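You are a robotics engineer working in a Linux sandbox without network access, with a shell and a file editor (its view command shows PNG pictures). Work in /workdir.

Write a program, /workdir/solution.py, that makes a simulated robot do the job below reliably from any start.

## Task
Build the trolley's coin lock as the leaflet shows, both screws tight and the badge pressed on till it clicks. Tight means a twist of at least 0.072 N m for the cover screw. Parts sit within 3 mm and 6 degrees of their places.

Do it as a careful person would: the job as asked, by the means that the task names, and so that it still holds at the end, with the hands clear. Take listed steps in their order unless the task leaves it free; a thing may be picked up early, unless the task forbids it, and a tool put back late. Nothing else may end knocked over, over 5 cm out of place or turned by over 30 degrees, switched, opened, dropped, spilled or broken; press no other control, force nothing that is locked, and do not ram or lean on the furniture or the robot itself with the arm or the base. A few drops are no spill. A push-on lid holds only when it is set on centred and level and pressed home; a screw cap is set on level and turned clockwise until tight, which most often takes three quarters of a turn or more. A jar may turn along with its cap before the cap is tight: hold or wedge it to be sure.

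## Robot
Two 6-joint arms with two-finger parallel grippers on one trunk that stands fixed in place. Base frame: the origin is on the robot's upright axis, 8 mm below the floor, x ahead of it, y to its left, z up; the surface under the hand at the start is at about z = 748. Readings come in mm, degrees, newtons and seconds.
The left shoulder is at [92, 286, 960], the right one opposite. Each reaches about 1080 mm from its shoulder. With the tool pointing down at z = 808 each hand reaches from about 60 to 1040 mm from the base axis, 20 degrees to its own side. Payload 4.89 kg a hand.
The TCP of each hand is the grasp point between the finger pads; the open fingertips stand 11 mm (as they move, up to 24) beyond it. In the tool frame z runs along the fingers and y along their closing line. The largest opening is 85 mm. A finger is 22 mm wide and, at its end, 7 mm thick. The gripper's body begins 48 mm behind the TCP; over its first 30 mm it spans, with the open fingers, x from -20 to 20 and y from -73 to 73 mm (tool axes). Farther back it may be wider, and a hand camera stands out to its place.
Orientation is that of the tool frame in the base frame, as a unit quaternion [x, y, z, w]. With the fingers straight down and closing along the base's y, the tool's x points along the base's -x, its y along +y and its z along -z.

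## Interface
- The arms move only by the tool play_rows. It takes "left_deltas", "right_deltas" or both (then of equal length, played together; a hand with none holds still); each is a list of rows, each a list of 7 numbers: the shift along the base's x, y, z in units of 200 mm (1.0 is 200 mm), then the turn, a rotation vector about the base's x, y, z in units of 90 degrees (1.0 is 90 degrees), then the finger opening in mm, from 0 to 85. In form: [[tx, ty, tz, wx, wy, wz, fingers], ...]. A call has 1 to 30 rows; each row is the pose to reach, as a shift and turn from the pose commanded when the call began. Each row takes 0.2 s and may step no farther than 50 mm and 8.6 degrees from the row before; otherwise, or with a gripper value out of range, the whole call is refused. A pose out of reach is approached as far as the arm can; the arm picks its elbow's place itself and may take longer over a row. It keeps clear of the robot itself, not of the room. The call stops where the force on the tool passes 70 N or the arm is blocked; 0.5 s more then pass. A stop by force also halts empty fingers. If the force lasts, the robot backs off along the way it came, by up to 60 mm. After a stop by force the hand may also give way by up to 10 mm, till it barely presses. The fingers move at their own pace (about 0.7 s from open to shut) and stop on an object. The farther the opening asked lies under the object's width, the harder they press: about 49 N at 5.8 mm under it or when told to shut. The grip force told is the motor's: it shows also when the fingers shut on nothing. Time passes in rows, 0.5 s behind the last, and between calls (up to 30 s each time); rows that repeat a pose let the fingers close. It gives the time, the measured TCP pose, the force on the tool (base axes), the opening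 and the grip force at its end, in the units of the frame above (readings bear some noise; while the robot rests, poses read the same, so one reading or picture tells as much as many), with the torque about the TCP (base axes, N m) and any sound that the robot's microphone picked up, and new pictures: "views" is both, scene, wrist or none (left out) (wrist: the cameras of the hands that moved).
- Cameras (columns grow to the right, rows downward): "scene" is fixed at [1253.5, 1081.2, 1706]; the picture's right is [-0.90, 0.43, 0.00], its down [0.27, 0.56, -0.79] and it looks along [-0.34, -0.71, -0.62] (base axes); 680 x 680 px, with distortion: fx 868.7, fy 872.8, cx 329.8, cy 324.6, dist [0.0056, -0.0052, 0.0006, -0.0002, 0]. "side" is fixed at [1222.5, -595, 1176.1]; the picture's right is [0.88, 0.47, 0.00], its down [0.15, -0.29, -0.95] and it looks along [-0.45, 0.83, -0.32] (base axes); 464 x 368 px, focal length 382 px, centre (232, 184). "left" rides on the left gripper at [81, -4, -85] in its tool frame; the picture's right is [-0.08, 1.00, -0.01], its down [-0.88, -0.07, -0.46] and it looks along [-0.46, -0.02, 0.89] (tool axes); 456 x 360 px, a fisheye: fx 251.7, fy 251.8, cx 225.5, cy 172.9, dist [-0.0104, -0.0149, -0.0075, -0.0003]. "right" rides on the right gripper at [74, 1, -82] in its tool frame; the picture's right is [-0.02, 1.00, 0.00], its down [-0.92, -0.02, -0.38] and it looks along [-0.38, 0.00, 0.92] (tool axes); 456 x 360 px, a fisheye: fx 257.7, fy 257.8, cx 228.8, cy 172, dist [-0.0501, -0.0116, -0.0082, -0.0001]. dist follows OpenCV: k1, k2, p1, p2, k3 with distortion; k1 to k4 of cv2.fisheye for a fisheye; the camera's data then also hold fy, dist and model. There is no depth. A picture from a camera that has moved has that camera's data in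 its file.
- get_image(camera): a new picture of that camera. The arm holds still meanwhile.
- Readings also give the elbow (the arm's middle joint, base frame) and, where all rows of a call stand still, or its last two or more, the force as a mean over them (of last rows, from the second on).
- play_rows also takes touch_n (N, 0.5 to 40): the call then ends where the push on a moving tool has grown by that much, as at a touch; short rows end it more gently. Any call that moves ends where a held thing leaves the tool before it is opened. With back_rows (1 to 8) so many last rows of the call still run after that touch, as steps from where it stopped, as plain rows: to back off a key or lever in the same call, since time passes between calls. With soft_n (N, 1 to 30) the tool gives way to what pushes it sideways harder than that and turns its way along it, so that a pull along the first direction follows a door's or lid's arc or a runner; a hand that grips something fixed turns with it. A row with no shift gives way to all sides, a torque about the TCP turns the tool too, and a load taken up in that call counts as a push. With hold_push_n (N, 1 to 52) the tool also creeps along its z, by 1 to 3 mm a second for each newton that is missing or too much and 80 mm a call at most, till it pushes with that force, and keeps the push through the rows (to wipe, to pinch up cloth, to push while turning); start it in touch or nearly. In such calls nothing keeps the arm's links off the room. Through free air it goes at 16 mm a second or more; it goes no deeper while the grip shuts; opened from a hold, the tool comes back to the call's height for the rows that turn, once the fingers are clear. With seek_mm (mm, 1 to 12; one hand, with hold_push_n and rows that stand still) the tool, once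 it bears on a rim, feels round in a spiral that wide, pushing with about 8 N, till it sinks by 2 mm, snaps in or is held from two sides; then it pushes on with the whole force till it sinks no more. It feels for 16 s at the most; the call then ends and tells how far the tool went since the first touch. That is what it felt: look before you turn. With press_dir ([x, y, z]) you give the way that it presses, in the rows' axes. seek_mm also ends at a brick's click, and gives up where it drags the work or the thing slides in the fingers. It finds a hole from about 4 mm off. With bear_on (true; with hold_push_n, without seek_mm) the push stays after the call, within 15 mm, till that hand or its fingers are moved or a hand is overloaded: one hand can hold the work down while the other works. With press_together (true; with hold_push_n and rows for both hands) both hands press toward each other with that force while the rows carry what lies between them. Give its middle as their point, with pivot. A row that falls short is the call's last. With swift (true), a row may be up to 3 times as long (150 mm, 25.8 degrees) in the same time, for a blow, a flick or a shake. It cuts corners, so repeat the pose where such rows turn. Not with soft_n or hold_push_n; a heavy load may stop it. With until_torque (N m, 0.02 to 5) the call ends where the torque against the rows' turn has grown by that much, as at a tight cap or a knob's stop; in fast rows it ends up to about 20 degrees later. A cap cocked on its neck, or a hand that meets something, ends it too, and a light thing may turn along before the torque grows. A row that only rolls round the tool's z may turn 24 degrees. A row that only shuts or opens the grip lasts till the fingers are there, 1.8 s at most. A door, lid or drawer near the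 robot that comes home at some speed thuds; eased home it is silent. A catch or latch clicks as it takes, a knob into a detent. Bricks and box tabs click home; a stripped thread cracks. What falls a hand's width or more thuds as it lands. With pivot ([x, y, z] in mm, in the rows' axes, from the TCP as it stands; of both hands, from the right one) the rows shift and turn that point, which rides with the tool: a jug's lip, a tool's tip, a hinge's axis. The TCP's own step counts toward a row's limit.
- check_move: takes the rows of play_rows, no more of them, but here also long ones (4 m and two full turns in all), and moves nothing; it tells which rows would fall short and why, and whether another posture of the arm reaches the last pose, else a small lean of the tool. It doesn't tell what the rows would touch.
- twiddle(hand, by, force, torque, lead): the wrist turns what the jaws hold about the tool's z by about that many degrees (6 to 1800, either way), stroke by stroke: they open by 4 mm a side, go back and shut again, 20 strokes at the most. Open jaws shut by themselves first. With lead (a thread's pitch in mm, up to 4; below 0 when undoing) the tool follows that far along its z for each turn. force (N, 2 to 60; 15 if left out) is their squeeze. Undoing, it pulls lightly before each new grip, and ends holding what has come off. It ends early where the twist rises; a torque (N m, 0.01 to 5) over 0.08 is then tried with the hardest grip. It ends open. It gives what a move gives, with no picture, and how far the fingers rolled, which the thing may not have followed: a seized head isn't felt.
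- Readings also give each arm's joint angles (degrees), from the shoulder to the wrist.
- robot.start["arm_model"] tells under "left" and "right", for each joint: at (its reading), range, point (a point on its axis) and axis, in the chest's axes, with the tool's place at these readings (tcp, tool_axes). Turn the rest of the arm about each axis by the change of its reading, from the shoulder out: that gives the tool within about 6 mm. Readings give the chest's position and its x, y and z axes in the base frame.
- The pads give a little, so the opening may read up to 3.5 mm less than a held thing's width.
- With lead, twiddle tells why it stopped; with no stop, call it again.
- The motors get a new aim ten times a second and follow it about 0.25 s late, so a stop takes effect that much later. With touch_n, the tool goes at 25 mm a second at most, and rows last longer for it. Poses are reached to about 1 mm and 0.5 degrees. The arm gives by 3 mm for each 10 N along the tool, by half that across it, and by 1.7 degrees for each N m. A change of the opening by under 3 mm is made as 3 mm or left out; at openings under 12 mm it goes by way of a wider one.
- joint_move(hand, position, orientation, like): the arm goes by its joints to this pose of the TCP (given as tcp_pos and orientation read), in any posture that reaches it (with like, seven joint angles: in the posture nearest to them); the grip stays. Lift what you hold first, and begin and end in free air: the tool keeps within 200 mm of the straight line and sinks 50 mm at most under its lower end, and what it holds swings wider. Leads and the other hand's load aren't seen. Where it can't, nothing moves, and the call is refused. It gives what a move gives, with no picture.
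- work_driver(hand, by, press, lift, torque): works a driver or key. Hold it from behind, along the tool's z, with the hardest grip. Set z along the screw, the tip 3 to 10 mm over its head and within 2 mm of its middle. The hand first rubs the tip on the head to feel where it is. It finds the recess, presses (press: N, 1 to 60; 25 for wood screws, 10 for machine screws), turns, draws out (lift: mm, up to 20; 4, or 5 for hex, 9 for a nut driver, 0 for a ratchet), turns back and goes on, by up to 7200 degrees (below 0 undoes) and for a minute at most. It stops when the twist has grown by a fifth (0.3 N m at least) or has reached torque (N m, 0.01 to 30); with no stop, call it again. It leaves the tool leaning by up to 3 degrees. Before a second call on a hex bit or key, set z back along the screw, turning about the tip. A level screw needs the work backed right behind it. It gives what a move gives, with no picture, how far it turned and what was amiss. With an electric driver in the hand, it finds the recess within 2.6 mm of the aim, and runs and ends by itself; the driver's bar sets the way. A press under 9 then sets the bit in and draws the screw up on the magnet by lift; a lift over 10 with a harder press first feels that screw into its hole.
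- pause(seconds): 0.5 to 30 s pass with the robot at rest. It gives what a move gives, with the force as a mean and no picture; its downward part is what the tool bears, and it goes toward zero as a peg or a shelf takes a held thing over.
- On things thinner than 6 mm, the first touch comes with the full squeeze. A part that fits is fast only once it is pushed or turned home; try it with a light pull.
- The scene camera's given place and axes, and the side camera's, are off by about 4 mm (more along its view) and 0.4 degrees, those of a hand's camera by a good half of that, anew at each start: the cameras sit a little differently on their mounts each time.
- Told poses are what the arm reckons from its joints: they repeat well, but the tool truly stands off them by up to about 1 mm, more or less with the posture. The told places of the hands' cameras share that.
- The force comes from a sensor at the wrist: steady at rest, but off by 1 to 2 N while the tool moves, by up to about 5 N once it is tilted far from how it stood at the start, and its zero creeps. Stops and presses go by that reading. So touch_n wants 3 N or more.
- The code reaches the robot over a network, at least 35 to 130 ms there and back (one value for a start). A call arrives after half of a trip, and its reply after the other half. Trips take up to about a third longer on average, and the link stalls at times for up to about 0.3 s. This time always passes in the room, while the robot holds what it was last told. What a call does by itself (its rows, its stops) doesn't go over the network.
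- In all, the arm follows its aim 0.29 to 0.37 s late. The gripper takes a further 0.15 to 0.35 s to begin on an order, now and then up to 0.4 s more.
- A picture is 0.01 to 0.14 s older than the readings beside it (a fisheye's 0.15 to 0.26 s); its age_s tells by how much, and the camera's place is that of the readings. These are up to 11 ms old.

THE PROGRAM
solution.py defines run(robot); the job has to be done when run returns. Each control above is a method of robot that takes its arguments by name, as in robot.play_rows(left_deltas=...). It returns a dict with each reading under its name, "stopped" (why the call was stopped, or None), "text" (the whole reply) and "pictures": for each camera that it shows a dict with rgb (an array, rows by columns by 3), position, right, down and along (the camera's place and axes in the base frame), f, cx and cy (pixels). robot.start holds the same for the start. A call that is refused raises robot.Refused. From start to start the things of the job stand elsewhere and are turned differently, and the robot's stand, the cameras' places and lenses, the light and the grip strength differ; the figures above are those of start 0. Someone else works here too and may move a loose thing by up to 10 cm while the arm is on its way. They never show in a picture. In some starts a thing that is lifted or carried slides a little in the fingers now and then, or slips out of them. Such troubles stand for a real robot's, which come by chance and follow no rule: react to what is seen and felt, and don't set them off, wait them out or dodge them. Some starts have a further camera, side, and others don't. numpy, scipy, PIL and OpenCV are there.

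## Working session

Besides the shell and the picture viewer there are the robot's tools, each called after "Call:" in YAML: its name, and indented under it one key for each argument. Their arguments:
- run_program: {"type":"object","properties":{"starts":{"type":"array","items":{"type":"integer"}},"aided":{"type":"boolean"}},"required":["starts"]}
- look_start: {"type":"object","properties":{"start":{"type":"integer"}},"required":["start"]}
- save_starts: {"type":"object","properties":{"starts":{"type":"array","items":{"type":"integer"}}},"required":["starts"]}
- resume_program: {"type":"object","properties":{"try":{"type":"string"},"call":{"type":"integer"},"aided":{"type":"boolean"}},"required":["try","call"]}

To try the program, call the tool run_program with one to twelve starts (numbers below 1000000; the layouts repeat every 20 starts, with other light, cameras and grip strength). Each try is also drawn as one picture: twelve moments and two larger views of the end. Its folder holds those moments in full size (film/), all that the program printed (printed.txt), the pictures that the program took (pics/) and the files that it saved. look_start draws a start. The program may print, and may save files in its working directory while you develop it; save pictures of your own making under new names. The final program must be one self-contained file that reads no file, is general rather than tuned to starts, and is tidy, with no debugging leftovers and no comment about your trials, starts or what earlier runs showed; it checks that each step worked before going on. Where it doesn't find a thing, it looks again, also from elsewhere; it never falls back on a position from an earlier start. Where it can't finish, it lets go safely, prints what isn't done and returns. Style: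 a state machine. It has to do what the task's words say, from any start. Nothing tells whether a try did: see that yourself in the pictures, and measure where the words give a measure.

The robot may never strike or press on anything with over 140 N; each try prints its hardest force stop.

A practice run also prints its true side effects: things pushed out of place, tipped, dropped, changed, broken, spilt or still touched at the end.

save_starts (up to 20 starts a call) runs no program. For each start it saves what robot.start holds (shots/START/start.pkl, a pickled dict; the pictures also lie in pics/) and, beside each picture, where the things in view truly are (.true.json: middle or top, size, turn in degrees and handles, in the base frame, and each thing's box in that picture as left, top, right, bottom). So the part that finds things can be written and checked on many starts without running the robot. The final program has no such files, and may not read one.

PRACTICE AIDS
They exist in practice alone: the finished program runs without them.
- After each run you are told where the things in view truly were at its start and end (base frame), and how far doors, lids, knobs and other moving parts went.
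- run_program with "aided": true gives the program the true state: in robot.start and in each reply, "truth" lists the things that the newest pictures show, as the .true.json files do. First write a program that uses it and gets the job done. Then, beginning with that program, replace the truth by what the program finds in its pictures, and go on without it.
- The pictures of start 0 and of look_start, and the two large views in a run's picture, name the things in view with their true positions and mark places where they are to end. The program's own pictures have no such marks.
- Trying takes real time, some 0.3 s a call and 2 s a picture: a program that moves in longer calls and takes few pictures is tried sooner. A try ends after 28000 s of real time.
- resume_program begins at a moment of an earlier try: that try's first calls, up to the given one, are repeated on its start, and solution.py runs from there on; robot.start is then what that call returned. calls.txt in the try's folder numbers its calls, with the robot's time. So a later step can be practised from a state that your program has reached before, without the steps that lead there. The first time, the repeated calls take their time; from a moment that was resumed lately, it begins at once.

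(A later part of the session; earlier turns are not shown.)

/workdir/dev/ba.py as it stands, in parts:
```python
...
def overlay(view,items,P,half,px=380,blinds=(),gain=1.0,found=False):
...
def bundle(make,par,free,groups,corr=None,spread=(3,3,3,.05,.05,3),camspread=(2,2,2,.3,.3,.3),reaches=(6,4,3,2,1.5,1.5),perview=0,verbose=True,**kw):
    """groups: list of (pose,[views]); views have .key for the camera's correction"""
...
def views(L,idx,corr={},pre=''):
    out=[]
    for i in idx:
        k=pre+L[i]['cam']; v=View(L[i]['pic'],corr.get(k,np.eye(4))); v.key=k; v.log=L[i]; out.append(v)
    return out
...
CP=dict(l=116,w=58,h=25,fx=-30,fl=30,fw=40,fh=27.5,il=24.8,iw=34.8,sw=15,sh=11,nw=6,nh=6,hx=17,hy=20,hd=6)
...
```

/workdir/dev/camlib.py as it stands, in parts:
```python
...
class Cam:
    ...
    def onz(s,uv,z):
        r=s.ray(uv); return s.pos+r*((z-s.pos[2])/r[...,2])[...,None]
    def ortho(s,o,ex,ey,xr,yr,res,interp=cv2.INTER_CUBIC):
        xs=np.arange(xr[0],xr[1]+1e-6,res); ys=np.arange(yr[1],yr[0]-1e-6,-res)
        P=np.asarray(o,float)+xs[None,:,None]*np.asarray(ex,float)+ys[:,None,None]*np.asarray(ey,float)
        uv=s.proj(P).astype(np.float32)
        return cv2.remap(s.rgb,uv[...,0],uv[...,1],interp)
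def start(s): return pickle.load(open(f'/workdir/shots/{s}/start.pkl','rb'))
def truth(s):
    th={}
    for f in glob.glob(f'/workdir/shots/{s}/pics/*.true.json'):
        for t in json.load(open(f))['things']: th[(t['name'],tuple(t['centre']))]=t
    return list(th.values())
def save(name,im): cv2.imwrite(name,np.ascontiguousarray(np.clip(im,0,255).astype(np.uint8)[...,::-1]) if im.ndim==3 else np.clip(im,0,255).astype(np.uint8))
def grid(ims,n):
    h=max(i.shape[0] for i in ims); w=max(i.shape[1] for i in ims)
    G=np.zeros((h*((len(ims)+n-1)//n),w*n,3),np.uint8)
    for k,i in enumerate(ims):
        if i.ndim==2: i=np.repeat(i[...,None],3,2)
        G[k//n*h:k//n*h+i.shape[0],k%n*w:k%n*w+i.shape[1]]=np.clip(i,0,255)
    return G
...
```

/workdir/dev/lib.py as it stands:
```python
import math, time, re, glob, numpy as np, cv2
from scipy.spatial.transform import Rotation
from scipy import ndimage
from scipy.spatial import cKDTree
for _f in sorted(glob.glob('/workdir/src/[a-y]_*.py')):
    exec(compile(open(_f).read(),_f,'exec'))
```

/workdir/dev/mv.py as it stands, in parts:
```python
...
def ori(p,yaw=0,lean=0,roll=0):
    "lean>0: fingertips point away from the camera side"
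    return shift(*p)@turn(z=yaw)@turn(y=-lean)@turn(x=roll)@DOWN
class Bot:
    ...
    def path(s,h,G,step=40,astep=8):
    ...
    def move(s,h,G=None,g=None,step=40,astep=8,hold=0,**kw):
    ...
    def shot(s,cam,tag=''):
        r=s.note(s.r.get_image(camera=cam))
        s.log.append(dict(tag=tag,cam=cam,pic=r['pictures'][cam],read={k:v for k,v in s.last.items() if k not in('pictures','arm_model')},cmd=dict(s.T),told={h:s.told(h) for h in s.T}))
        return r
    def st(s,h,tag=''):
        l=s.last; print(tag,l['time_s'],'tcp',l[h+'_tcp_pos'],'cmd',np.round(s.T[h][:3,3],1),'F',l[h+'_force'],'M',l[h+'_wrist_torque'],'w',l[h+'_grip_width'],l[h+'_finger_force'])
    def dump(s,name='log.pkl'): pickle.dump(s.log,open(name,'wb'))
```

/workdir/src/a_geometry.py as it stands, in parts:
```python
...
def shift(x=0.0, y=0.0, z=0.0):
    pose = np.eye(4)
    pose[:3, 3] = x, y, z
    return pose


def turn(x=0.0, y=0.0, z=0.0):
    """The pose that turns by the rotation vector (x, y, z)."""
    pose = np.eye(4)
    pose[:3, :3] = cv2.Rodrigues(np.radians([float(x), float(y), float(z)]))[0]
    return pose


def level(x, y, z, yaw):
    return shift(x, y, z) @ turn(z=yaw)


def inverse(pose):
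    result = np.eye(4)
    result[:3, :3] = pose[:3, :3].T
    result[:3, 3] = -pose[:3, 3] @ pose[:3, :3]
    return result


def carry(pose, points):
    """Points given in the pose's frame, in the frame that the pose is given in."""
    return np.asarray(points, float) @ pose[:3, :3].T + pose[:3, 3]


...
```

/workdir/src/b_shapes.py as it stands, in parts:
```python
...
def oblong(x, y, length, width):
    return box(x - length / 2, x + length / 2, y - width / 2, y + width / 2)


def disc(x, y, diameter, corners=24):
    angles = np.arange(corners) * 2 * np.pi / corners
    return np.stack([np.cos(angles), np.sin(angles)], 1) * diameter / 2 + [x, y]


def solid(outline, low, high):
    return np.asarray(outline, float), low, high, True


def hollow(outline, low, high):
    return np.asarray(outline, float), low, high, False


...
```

View /workdir/tmp/v.png

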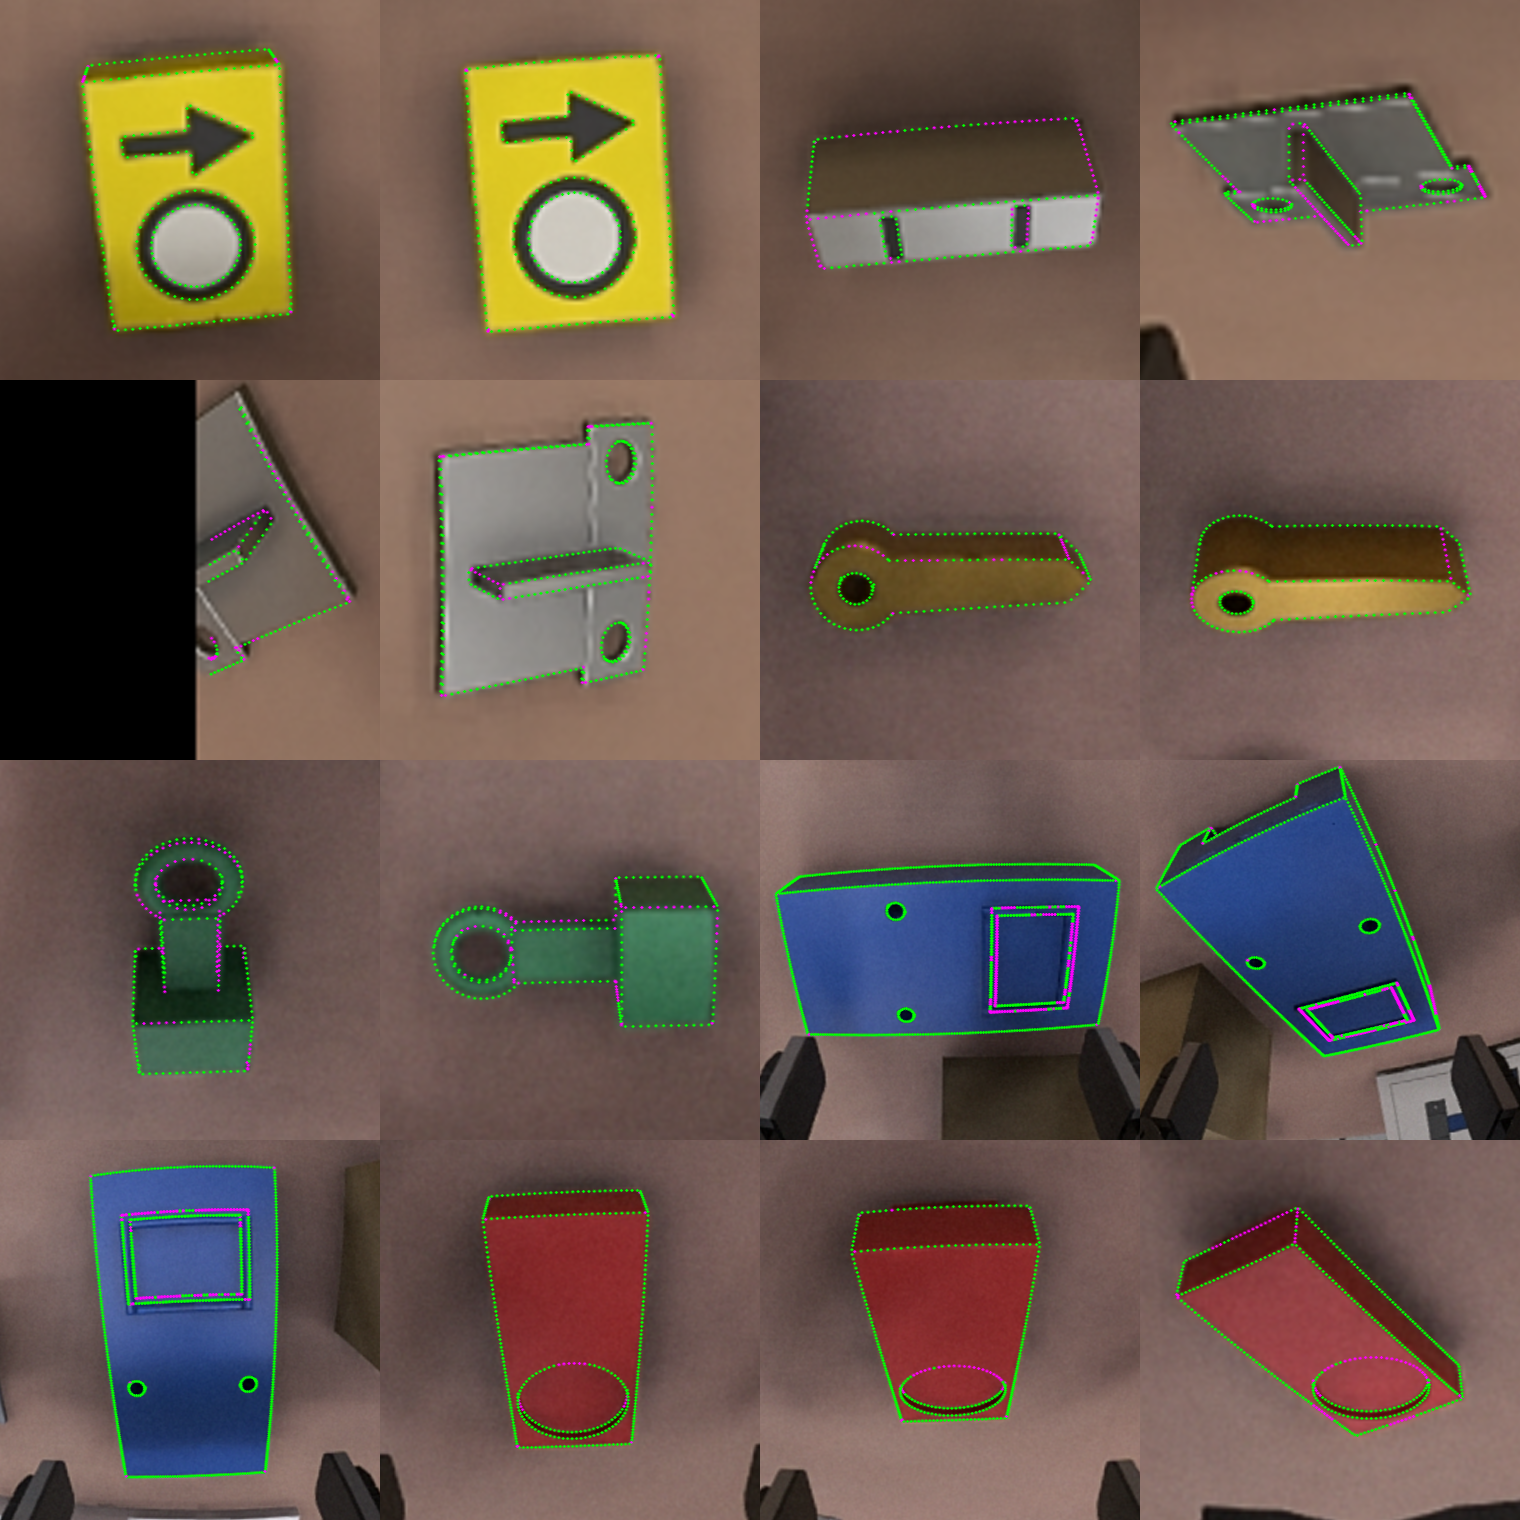

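```bash
cd /workdir
cat >> dev/ba.py <<'E'
def rig(p):
    pr=[solid(box(-62.4,62.4,-33.4,33.4),-12.8,3.5)]
    for s in(1,-1): pr+=[solid(box(-p['bx'],p['bx'],s*p['y0'],s*p['y1']),-60,p['bh']),solid(box(-p['fx'],p['fx'],s*p['y0'],s*p['y1']),-60,p['fh'])]
    return pr+[solid(box(-p['r'],p['r'],-80,80),p['tz']-1,p['tz']+1)],[]
RP=dict(bx=18,y0=75,y1=105,bh=-10,fx=40,fh=-57,r=14,tz=-28)
def strip(p):
    pr=[solid(box(-p['w0'],p['w0'],p['y0'],p['y1']),0,p['h0']),solid(box(-p['w1'],p['w1'],p['y1'],p['y2']),0,p['h1'])]
    return pr+[hollow(oblong(0,y,p['s0'],p['s0']),3,p['h0']) for y in(0,45)]+[hollow(oblong(0,p[y],p['s1'],p['s1']),3,p['h1']) for y in('b0','b1')],[(disc(0,p[y],p['rd']),p['h1']) for y in('r0','r1')]
TP=dict(w0=14,w1=14,y0=-15,y1=60,y2=153,h0=16,h1=9,s0=5.2,s1=9,b0=90,b1=135,r0=73,r1=148,rd=7)
def leaflet(p): return [solid(box(-p['H'],0,-p['W'],p['W']),-1,0)],[]
def block(p): return [solid(box(-p['w'],p['w'],p['y0'],p['y1']),0,p['h'])],[]
def rounded(a,r,n=5):
    return np.array([[sx*(a-r)+r*np.cos(t),sy*(a-r)+r*np.sin(t)] for k,(sx,sy) in enumerate(((1,1),(-1,1),(-1,-1),(1,-1))) for t in np.radians(90*k+np.linspace(0,90,n))])
def driver(p):
    a,b=p['ca'],p['cb']
    return [solid(rounded(p['a'],p['r']),p['z0'],p['z1'])],[([[a,-b],[a,b],[b,b],[b,a],[-b,a],[-b,b],[-a,b],[-a,-b],[-b,-b],[-b,-a],[b,-a],[b,-b]],0)]
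EP=dict(a=21,r=7,z0=-108,z1=-3,ca=5,cb=1)
E
cat > tmp/a.py <<'E'
import sys; sys.path.insert(0,'dev')
from ba import *
L=pickle.load(open('runs/005_start25/log.pkl','rb'))
_,H,_=pickle.load(open('tmp/h25.pkl','rb')); corr=pickle.load(open('tmp/c25.pkl','rb'))
ims=[]
def go(name,make,P,free,T,idx,half=25,show=(0,1),spread=(3,3,.01,.01,.01,3),first=(8,6,4,3),**kw):
    print(name); vs=views(L,idx)
    p,(T,),c,sh=bundle(make,P,free,[(T,vs)],corr,reaches=first,spread=spread,camspread=np.ones(6)*.001,verbose=False,**kw)
    p,(T,),c,sh=bundle(make,p,free,[(T,vs)],corr,reaches=(3,2,1.5,1.5),spread=spread,camspread=np.ones(6)*.001,perview=.03,**kw)
    for i in show: ims.append(overlay(vs[i],[(sh,T)],carry(T,sh.middle),half))
go('cover',cover,{**CP,'h':24,'fx':-26,'fl':31,'fw':41},list(CP),level(717.8,353.8,745.3,12.4),range(69,75),half=60,show=(0,4),first=(2,))
go('rig',rig,RP,list(RP),H,range(23,34),half=110,show=(0,4),spread=[.001]*6,spacing=3,cell=.5)
go('strip',strip,TP,list(TP),level(848,281,745.3,9.4),range(54,62),half=70,show=(0,1,4,6))
go('block',block,dict(w=27,y0=-45,y1=130,h=70),['w','y0','y1','h'],level(667,461,745.3,9.4),(69,70,71,75,76,77,78,79),half=130,show=(2,5,7),spread=[.001]*6,spacing=3,cell=1,first=(12,10,8,6,4))
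go('leaflet',leaflet,dict(H=333,W=216),['H','W'],level(535,112,745.3,15)@shift(98)@turn(y=55),list(range(42,54))+[0],half=200,show=(0,4,7),spread=(3,3,.01,2,2,3),spacing=5,cell=1,first=(12,10,8,6,4))
print([t for t in truth(5) if t['name']=='leaflet'])
save('tmp/v.png',grid(ims,5))
E
python3 tmp/a.py
```

```text
cover
support 0.86 med|e| 0.153 {'l': 116.0, 'w': 58.16, 'h': 23.9, 'fx': -26.07, 'fl': 31.22, 'fw': 41.29, 'fh': 26.09, 'il': 24.62, 'iw': 34.56, 'sw': 15.68, 'sh': 10.4, 'nw': 6.0, 'nh': 6.0, 'hx': 17.09, 'hy': 20.07, 'hd': 5.89}
  pose [717.8  353.76 745.3 ] yaw 12.46 tilt 0.01
rig
support 0.58 med|e| 0.381 {'bx': 19.36, 'y0': 82.37, 'y1': 114.22, 'bh': -11.42, 'fx': 41.3, 'fh': -56.22, 'r': 14.07, 'tz': -28.49}
  pose [757.59 153.94 805.33] yaw 9.38 tilt 0.06
strip
support 0.82 med|e| 0.159 {'w0': 14.94, 'w1': 14.99, 'y0': -19.96, 'y1': 63.03, 'y2': 154.99, 'h0': 16.96, 'h1': 7.76, 's0': 5.49, 's1': 9.38, 'b0': 89.88, 'b1': 134.94, 'r0': 70.75, 'r1': 149.07, 'rd': 8.16}
  pose [848.43 280.39 745.32] yaw 9.37 tilt 0.03
block
support 0.64 med|e| 0.222 {'w': 35.04, 'y0': -52.85, 'y1': 136.84, 'h': 69.75}
  pose [667.  461.  745.3] yaw 9.40 tilt 0.00
leaflet
support 0.26 med|e| 0.673 {'H': 320.43, 'W': 218.97}
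  pose [614.93 137.9  745.3 ] yaw 15.65 tilt 59.80
[{'name': 'leaflet', 'centre': [535.0, 112.0, 881.0], 'size': [430.0, 197.0, 272.0], 'yaw': 105.0, 'tilt': 0, 'foot_top_z': [745.0, 1017.0], 'box': [-33, -31, 173, 180]}]
```

View /workdir/tmp/v.png

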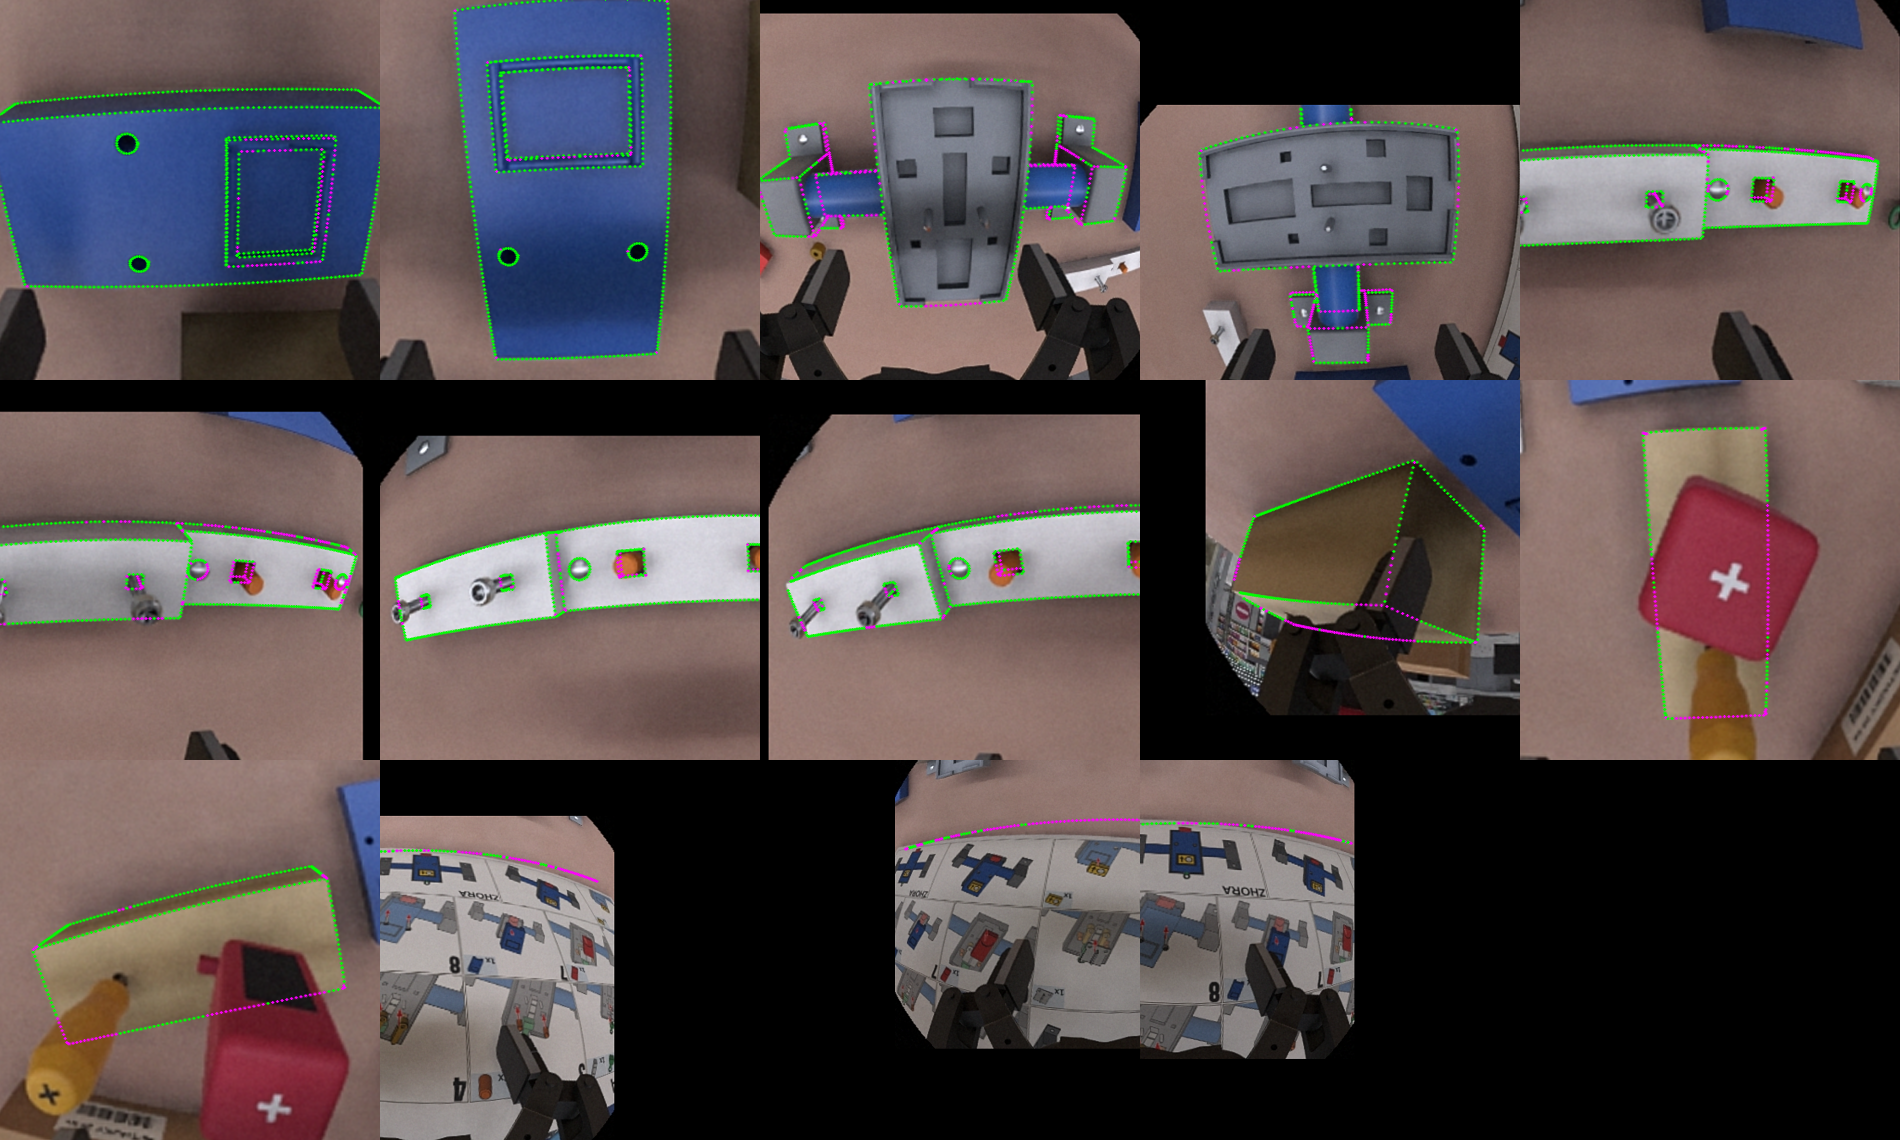

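```bash
cd /workdir && cat > tmp/a.py <<'E'
import sys; sys.path.insert(0,'dev')
from ba import *
from camlib import gridded
# corners read off the scene pictures: top-left, top-right, bottom-right, bottom-left, base back corner
pts={5:[(45,252),(255,140),(329,300),(166,432),(79,386)],3:[(20,244),(252,151),(323,325),(120,449),(38,400)],15:[(None,None),(241,168),(326,348),(119,522),(31,458)]}
for s,P in pts.items():
    t=[t for t in truth(s) if t['name']=='leaflet'][0]; T=level(*t['centre'][:2],t['foot_top_z'][0],t['yaw']-90); c=Cam(start(s)['pictures']['scene'])
    print(s,t['size'],[carry(inverse(T),c.onz(p,t['foot_top_z'][1 if i<2 else 0])).round() for i,p in enumerate(P) if p[0]])
for s in range(40):
    for t in truth(s):
        if t['name'] in('stock carton',) or (t['name']=='leaflet' and s>19): print(s,t['name'][:4],t['centre'],t['size'],t['yaw'],end=' | ')
E
python3 tmp/a.py
```

```text
5 [430.0, 197.0, 272.0] [array([ -59., -226.,  272.]), array([-56., 207., 272.]), array([101., 192.,   0.]), array([  85., -218.,    0.]), array([-108., -221.,    0.])]
3 [433.0, 199.0, 274.0] [array([ -66., -218.,  274.]), array([-67., 220., 274.]), array([ 86., 215.,  -0.]), array([  85., -215.,    0.]), array([-103., -221.,    0.])]
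15 [454.0, 208.0, 287.0] [array([-61., 220., 286.]), array([104., 216.,   0.]), array([ 100., -224.,    0.]), array([ -88., -237.,    0.])]
1 stoc [681.0, -355.0, 789.0] [200.0, 148.0, 109.0] 154.0 | 10 stoc [488.0, -496.0, 794.0] [196.0, 159.0, 110.0] 72.0 | 19 stoc [529.0, -536.0, 791.0] [205.0, 159.0, 110.0] 93.0 | 20 leaf [561.0, -4.0, 886.0] [436.0, 200.0, 275.0] 105.0 | 21 leaf [604.0, 83.0, 874.0] [440.0, 202.0, 278.0] 100.0 | 22 leaf [527.0, 96.0, 869.0] [436.0, 200.0, 275.0] 97.0 | 23 leaf [594.0, -50.0, 884.0] [433.0, 199.0, 274.0] 100.0 | 27 leaf [521.0, -91.0, 866.0] [428.0, 196.0, 271.0] 85.0 | 30 leaf [586.0, -102.0, 873.0] [424.0, 194.0, 268.0] 86.0 | 30 stoc [488.0, -496.0, 794.0] [196.0, 159.0, 110.0] 72.0 | 31 leaf [566.0, 25.0, 878.0] [411.0, 188.0, 260.0] 97.0 | 32 leaf [574.0, -68.0, 881.0] [454.0, 208.0, 287.0] 100.0 | 33 leaf [565.0, 2.0, 864.0] [396.0, 181.0, 250.0] 85.0 | 33 stoc [522.0, -450.0, 794.0] [199.0, 150.0, 109.0] 125.0 | 35 leaf [550.0, -166.0, 890.0] [454.0, 208.0, 287.0] 80.0 | 35 stoc [421.0, -520.0, 799.0] [206.0, 151.0, 103.0] 82.0 | 36 leaf [518.0, -223.0, 866.0] [391.0, 179.0, 247.0] 80.0 | 37 leaf [548.0, -56.0, 887.0] [437.0, 201.0, 276.0] 77.0 | 37 stoc [499.0, -503.0, 806.0] [213.0, 148.0, 115.0] 121.0 | 38 leaf [548.0, 106.0, 865.0] [419.0, 192.0, 265.0] 96.0 | 39 leaf [557.0, -170.0, 876.0] [441.0, 202.0, 279.0] 87.0 | 
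```

```bash
cd /workdir && cat > solution.py <<'E'
import sys, os
sys.path.insert(0,'/workdir/dev')
from mv import *
def run(robot):
    b=Bot(robot)
    def tr(n): return [t for t in b.last['truth'] if t['name']==n][0]
    Z=tr('lock cover')['foot_top_z'][0]
    def orbit(h,tag,P,views):
        for yaw,lean,dx,dz in views:
            if b.move(h,ori(np.array(P)+carry(turn(z=yaw),[dx,0,dz]),yaw,lean),hold=2): b.shot(h,tag)
    R,Lf='right','left'
    b.move(Lf,ori([750,250,1100]))
    # leaflet
    LT=level(565,2,Z,-5)
    b.move(Lf,ori([760,100,1100],170))
    for x,z,ys in[(30,985,(150,50,-50)),(65,915,(-150,-50,50))]:
        for y in ys:
            if b.move(Lf,ori(carry(LT,[x-25,y,z-Z]),175,25),hold=2): b.shot(Lf,'leaf')
    b.move(Lf,ori([777,15,950],175))
    b.move(Lf,ori([777,15,950],-2))
    orbit(Lf,'housing',[777,15,Z+60],[(-2,0,30,35),(-2,20,40,45),(88,0,50,40),(-92,0,50,40),(-2,-15,30,40)])
    b.move(Lf,ori([777,15,1100],-2))
    b.move(Lf,ori([750,150,1150],-90,63))
    for yaw,g in((0,85),(90,85),(90,0),(-90,30)):
        b.move(R,ori([750,-200,1030],yaw),g=g,hold=6); b.shot(Lf,'gripper')
    b.move(R,ori([725,-346,900]),g=85); b.shot(R,'far'); b.shot('scene','far')
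    t=tr('guide plate'); y=t['yaw']-90
    orbit(R,'plate',t['centre'][:2]+[Z],[(y,0,20,25),(y,0,60,25),(y,20,30,30),(y+90,0,30,25),(y+90,0,70,25),(y+90,25,40,35),(y+160,0,30,25),(y-90,0,30,25)])
    b.shot('scene','far'); t=tr('coin drawer'); y=t['yaw']-90; c=t['centre'][:2]
    b.move(R,ori(c+[Z+60],y),g=42,hold=3); b.shot(R,'drawer')
    b.move(R,ori(c+[Z+29],y),step=10,hold=2); b.shot(R,'drawer')
    b.move(R,g=22); b.st(R,'grip'); b.move(R,hold=2); b.shot(R,'drawerheld')
    b.move(R,ori(c+[Z+60],y),hold=2); b.shot(R,'drawerheld'); b.st(R)
    b.move(R,ori([750,-200,1100],y))
    for T in (ori([750,-95,1110],90,90),ori([750,-95,1120],90,45),ori([750,-95,1120],180,0)):
        b.move(R,T,hold=2); b.shot(Lf,'under'); b.shot(R,'underown')
    b.move(R,ori([750,-200,1100],y)); b.move(R,ori(c+[Z+60],y)); b.move(R,ori(c+[Z+29.5],y),step=10); b.move(R,g=42); b.move(R,ori(c+[Z+60],y))
    b.move(R,ori([750,-250,1100],y),g=85); b.move(R,ori([750,-150,1150],90,63))
    b.move(Lf,ori([770,184,1100],-25)); b.shot(Lf,'far')
    t=tr('lock cover'); y=t['yaw']-90; c=t['centre'][:2]
    b.move(Lf,ori(c+[Z+100],y),g=72,hold=3); b.shot(Lf,'cover')
    b.move(Lf,ori(c+[Z+28],y),step=10,hold=2); b.shot(Lf,'cover')
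    b.move(Lf,g=50); b.st(Lf,'grip'); b.move(Lf,hold=2); b.shot(Lf,'coverheld')
    b.move(Lf,ori(c+[1100],y),step=25)
    for T in (ori([750,110,1110],-90,90),ori([750,110,1120],-90,60),ori([750,110,1110],-60,90)):
        b.move(Lf,T,hold=2); b.shot(R,'cunder'); b.shot(Lf,'cunderown'); b.st(Lf)
    b.move(Lf,ori(c+[1100],y)); b.move(Lf,ori(c+[Z+60],y)); b.move(Lf,ori(c+[Z+29],y),step=10); b.move(Lf,g=72); b.move(Lf,ori(c+[Z+130],y))
    T0=b.T[Lf]
    for dx in (0,0.2,0.4,0.6,0.8,1.0,0.8,0.6,0.3,0,0,0):
        b.move(Lf,shift(dx,-dx/2)@T0); print(dx,np.round(np.array(b.last['left_tcp_pos'])-T0[:3,3],2),b.last['time_s'])
    b.dump()
E
```

```text
(no output)
```

Call:
run_program:
  starts: [33]
  aided: true

```text
start 33: the program ran to its end; ended at 180 s after 116 calls; force stops 0; side effects: none; picture: runs/006_start33/film.png
truly, at the start (base frame, mm): coin drawer middle [809.0, -209.0, 746.0], turned 71.0 degrees; locking slide middle [718.0, -168.0, 746.0], turned 64.0 degrees; chain anchor middle [912.0, -216.0, 746.0], turned 66.0 degrees; pawl buffer middle [894.0, 210.0, 750.0], turned 88.0 degrees; pawl middle [850.0, -112.0, 744.0], turned 105.0 degrees; pawl buffer middle [895.0, 255.0, 750.0], turned 88.0 degrees; pawl middle [796.0, -349.0, 744.0], turned 72.0 degrees; guide plate middle [725.0, -346.0, 744.0], turned 88.0 degrees; lock cover middle [774.0, 183.0, 753.0], turned 65.0 degrees; cover screw middle [891.0, 120.0, 759.0], turned 88.0 degrees; cover screw middle [893.0, 165.0, 759.0], turned 88.0 degrees; coin badge middle [983.0, 237.0, 744.0], turned 142.0 degrees; electric cross screwdriver middle [748.0, 332.0, 898.0], turned 88.0 degrees; leaflet middle [565.0, 2.0, 864.0], turned 85.0 degrees; stock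 carton middle [522.0, -450.0, 794.0], turned 125.0 degrees; way bar (green end pushed in: it drives in; red: o middle [753.0, 332.0, 847.0], slid to 5.0 (shut -5.0, open 5.0)
truly, at the end (base frame, mm): coin drawer middle [809.0, -209.0, 746.0], turned 71.0 degrees; locking slide middle [718.0, -168.0, 746.0], turned 64.0 degrees; chain anchor middle [912.0, -216.0, 746.0], turned 66.0 degrees; pawl buffer middle [894.0, 210.0, 750.0], turned 88.0 degrees; pawl middle [850.0, -112.0, 744.0], turned 105.0 degrees; pawl buffer middle [895.0, 255.0, 750.0], turned 88.0 degrees; pawl middle [796.0, -349.0, 744.0], turned 72.0 degrees; guide plate middle [725.0, -346.0, 744.0], turned 88.0 degrees; lock cover middle [774.0, 185.0, 753.0], turned 65.0 degrees; cover screw middle [891.0, 120.0, 759.0], turned 88.0 degrees; cover screw middle [893.0, 165.0, 759.0], turned 88.0 degrees; coin badge middle [983.0, 237.0, 744.0], turned 142.0 degrees; way bar (green end pushed in: it drives in; red: o middle [753.0, 334.0, 847.0], slid to 5.0 (shut -5.0, open 5.0); electric cross screwdriver middle [750.0, 331.0, 898.0], turned 127.0 degrees; electric cross screwdriver shaft middle [748.0, 331.0, 794.0], turned to -5104.6 degrees (shut 0.0, open 360.0); cross screwdriver middle [748.0, 417.0, 840.0], turned 88.0 degrees
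truly, parts that move: way bar (green end pushed in: it drives in; red: o slides from -5 (shut) to 5 (open) mm: 5 at the start, 5 to 5 on the way, 5 at the end; electric cross screwdriver shaft turns from 0 (shut) to 360 (open) degrees: 0 at the start, -5104.6 to 0 on the way, -5104.6 at the end
UNREACHABLE left [ 760.  100. 1100.] -1.8436867664030387
grip 100.3 tcp [809.2, -208.7, 768.0] cmd [ 809. -209.  768.] F [0.3, 0.5, 0.7] M [-0.1, 0.03, 0.01] w 28.1 23.3
 103.0 tcp [809.2, -208.7, 799.2] cmd [ 809. -209.  799.] F [0.6, 0.6, 0.0] M [-0.09, 0.08, 0.01] w 28.1 23.3
UNREACHABLE right [ 750.  -95. 1110.] -19.99999999999909
   > the left forearm leant on something, up to 58 N
OFF left [ 2.9 -1.1 11.8]
   > the left forearm leant on something, up to 53 N
OFF left [ 3.5 -1.3 12.2]
grip 145.8 tcp [777.5, 181.7, 779.2] cmd [774. 183. 767.] F [-0.3, -0.4, 1.6] M [-0.02, -0.02, 0.0] w 58.1 34.9
   > the left forearm leant on something, up to 44 N
OFF left [ 3.3 -1.  12.1]
   > the left forearm leant on something, up to 33 N
UNREACHABLE left [ 750.  110. 1110.] -19.99999999999943
 150.8 tcp [773.5, 183.3, 1099.7] cmd [ 774.  183. 1100.] F [0.0, 0.0, -0.5] M [0.0, 0.04, -0.01] w 58.1 34.4
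 155.3 tcp [750.3, 110.8, 1120.5] cmd [ 750.  110. 1120.] F [-0.7, -1.1, -2.5] M [-0.15, -0.07, 0.07] w 58.1 34.9
 158.6 tcp [749.2, 110.4, 1110.0] cmd [ 750.  110. 1110.] F [-2.5, -1.6, -0.2] M [0.02, 0.02, 0.42] w 58.1 34.7
   > the left forearm leant on something, up to 48 N
OFF left [ 3.3 -0.5 11.2]
   > the left forearm leant on something, up to 52 N
OFF left [ 3.  -0.7 11.1]
   > the left forearm leant on something, up to 52 N
0 [-0.3  0.1 -0.1] 169.9
0.2 [-0.3  0.1 -0.1] 170.8
0.4 [1.  0.1 0. ] 171.7
0.6 [ 1.   0.1 -0.1] 172.6
0.8 [ 1.   0.1 -0.1] 173.4
1.0 [ 1.   0.1 -0.1] 174.5
0.8 [ 1.   0.1 -0.1] 175.3
0.6 [ 1.   0.1 -0.1] 176.2
0.3 [ 1.   0.1 -0.1] 177.1
0 [0.3 0.8 0. ] 178.0
0 [0.3 0.8 0. ] 178.9
0 [0.3 0.8 0. ] 179.7
```

```bash
cd /workdir && cat > tmp/a.py <<'E'
import sys; sys.path.insert(0,'dev')
from ba import *
L=pickle.load(open('runs/006_start33/log.pkl','rb'))
print([(i,l['tag']) for i,l in enumerate(L)])
LT=level(565,2,739,-5)@shift(87)@turn(y=60)
ims=[]
for (i,x,y) in [(2,-215,-48),(1,-215,48),(0,-215,143),(3,-130,-143),(4,-130,-48)]:
    ims.append(np.clip(Cam(L[i]['pic']).ortho(carry(LT,[x,y,0]),LT[:3,1],-LT[:3,0],(-50,50),(-50,50),0.27)*1.5,0,255))
save('tmp/v.png',grid(ims,5))
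ims=[l['pic']['rgb'][::-1,::-1] if l['tag'] in('gripper',) else l['pic']['rgb'] for l in L if l['tag'] in('gripper','under','cunder','drawerheld','coverheld')]
save('tmp/w.png',grid([255*(i/255.)**.7 for i in ims][:12],4))
E
python3 tmp/a.py
```

```text
[(0, 'leaf'), (1, 'leaf'), (2, 'leaf'), (3, 'leaf'), (4, 'leaf'), (5, 'leaf'), (6, 'housing'), (7, 'housing'), (8, 'housing'), (9, 'housing'), (10, 'housing'), (11, 'gripper'), (12, 'gripper'), (13, 'gripper'), (14, 'gripper'), (15, 'far'), (16, 'far'), (17, 'plate'), (18, 'plate'), (19, 'plate'), (20, 'plate'), (21, 'plate'), (22, 'plate'), (23, 'plate'), (24, 'plate'), (25, 'far'), (26, 'drawer'), (27, 'drawer'), (28, 'drawerheld'), (29, 'drawerheld'), (30, 'under'), (31, 'underown'), (32, 'under'), (33, 'underown'), (34, 'under'), (35, 'underown'), (36, 'far'), (37, 'cover'), (38, 'cover'), (39, 'coverheld'), (40, 'cunder'), (41, 'cunderown'), (42, 'cunder'), (43, 'cunderown'), (44, 'cunder'), (45, 'cunderown')]
```

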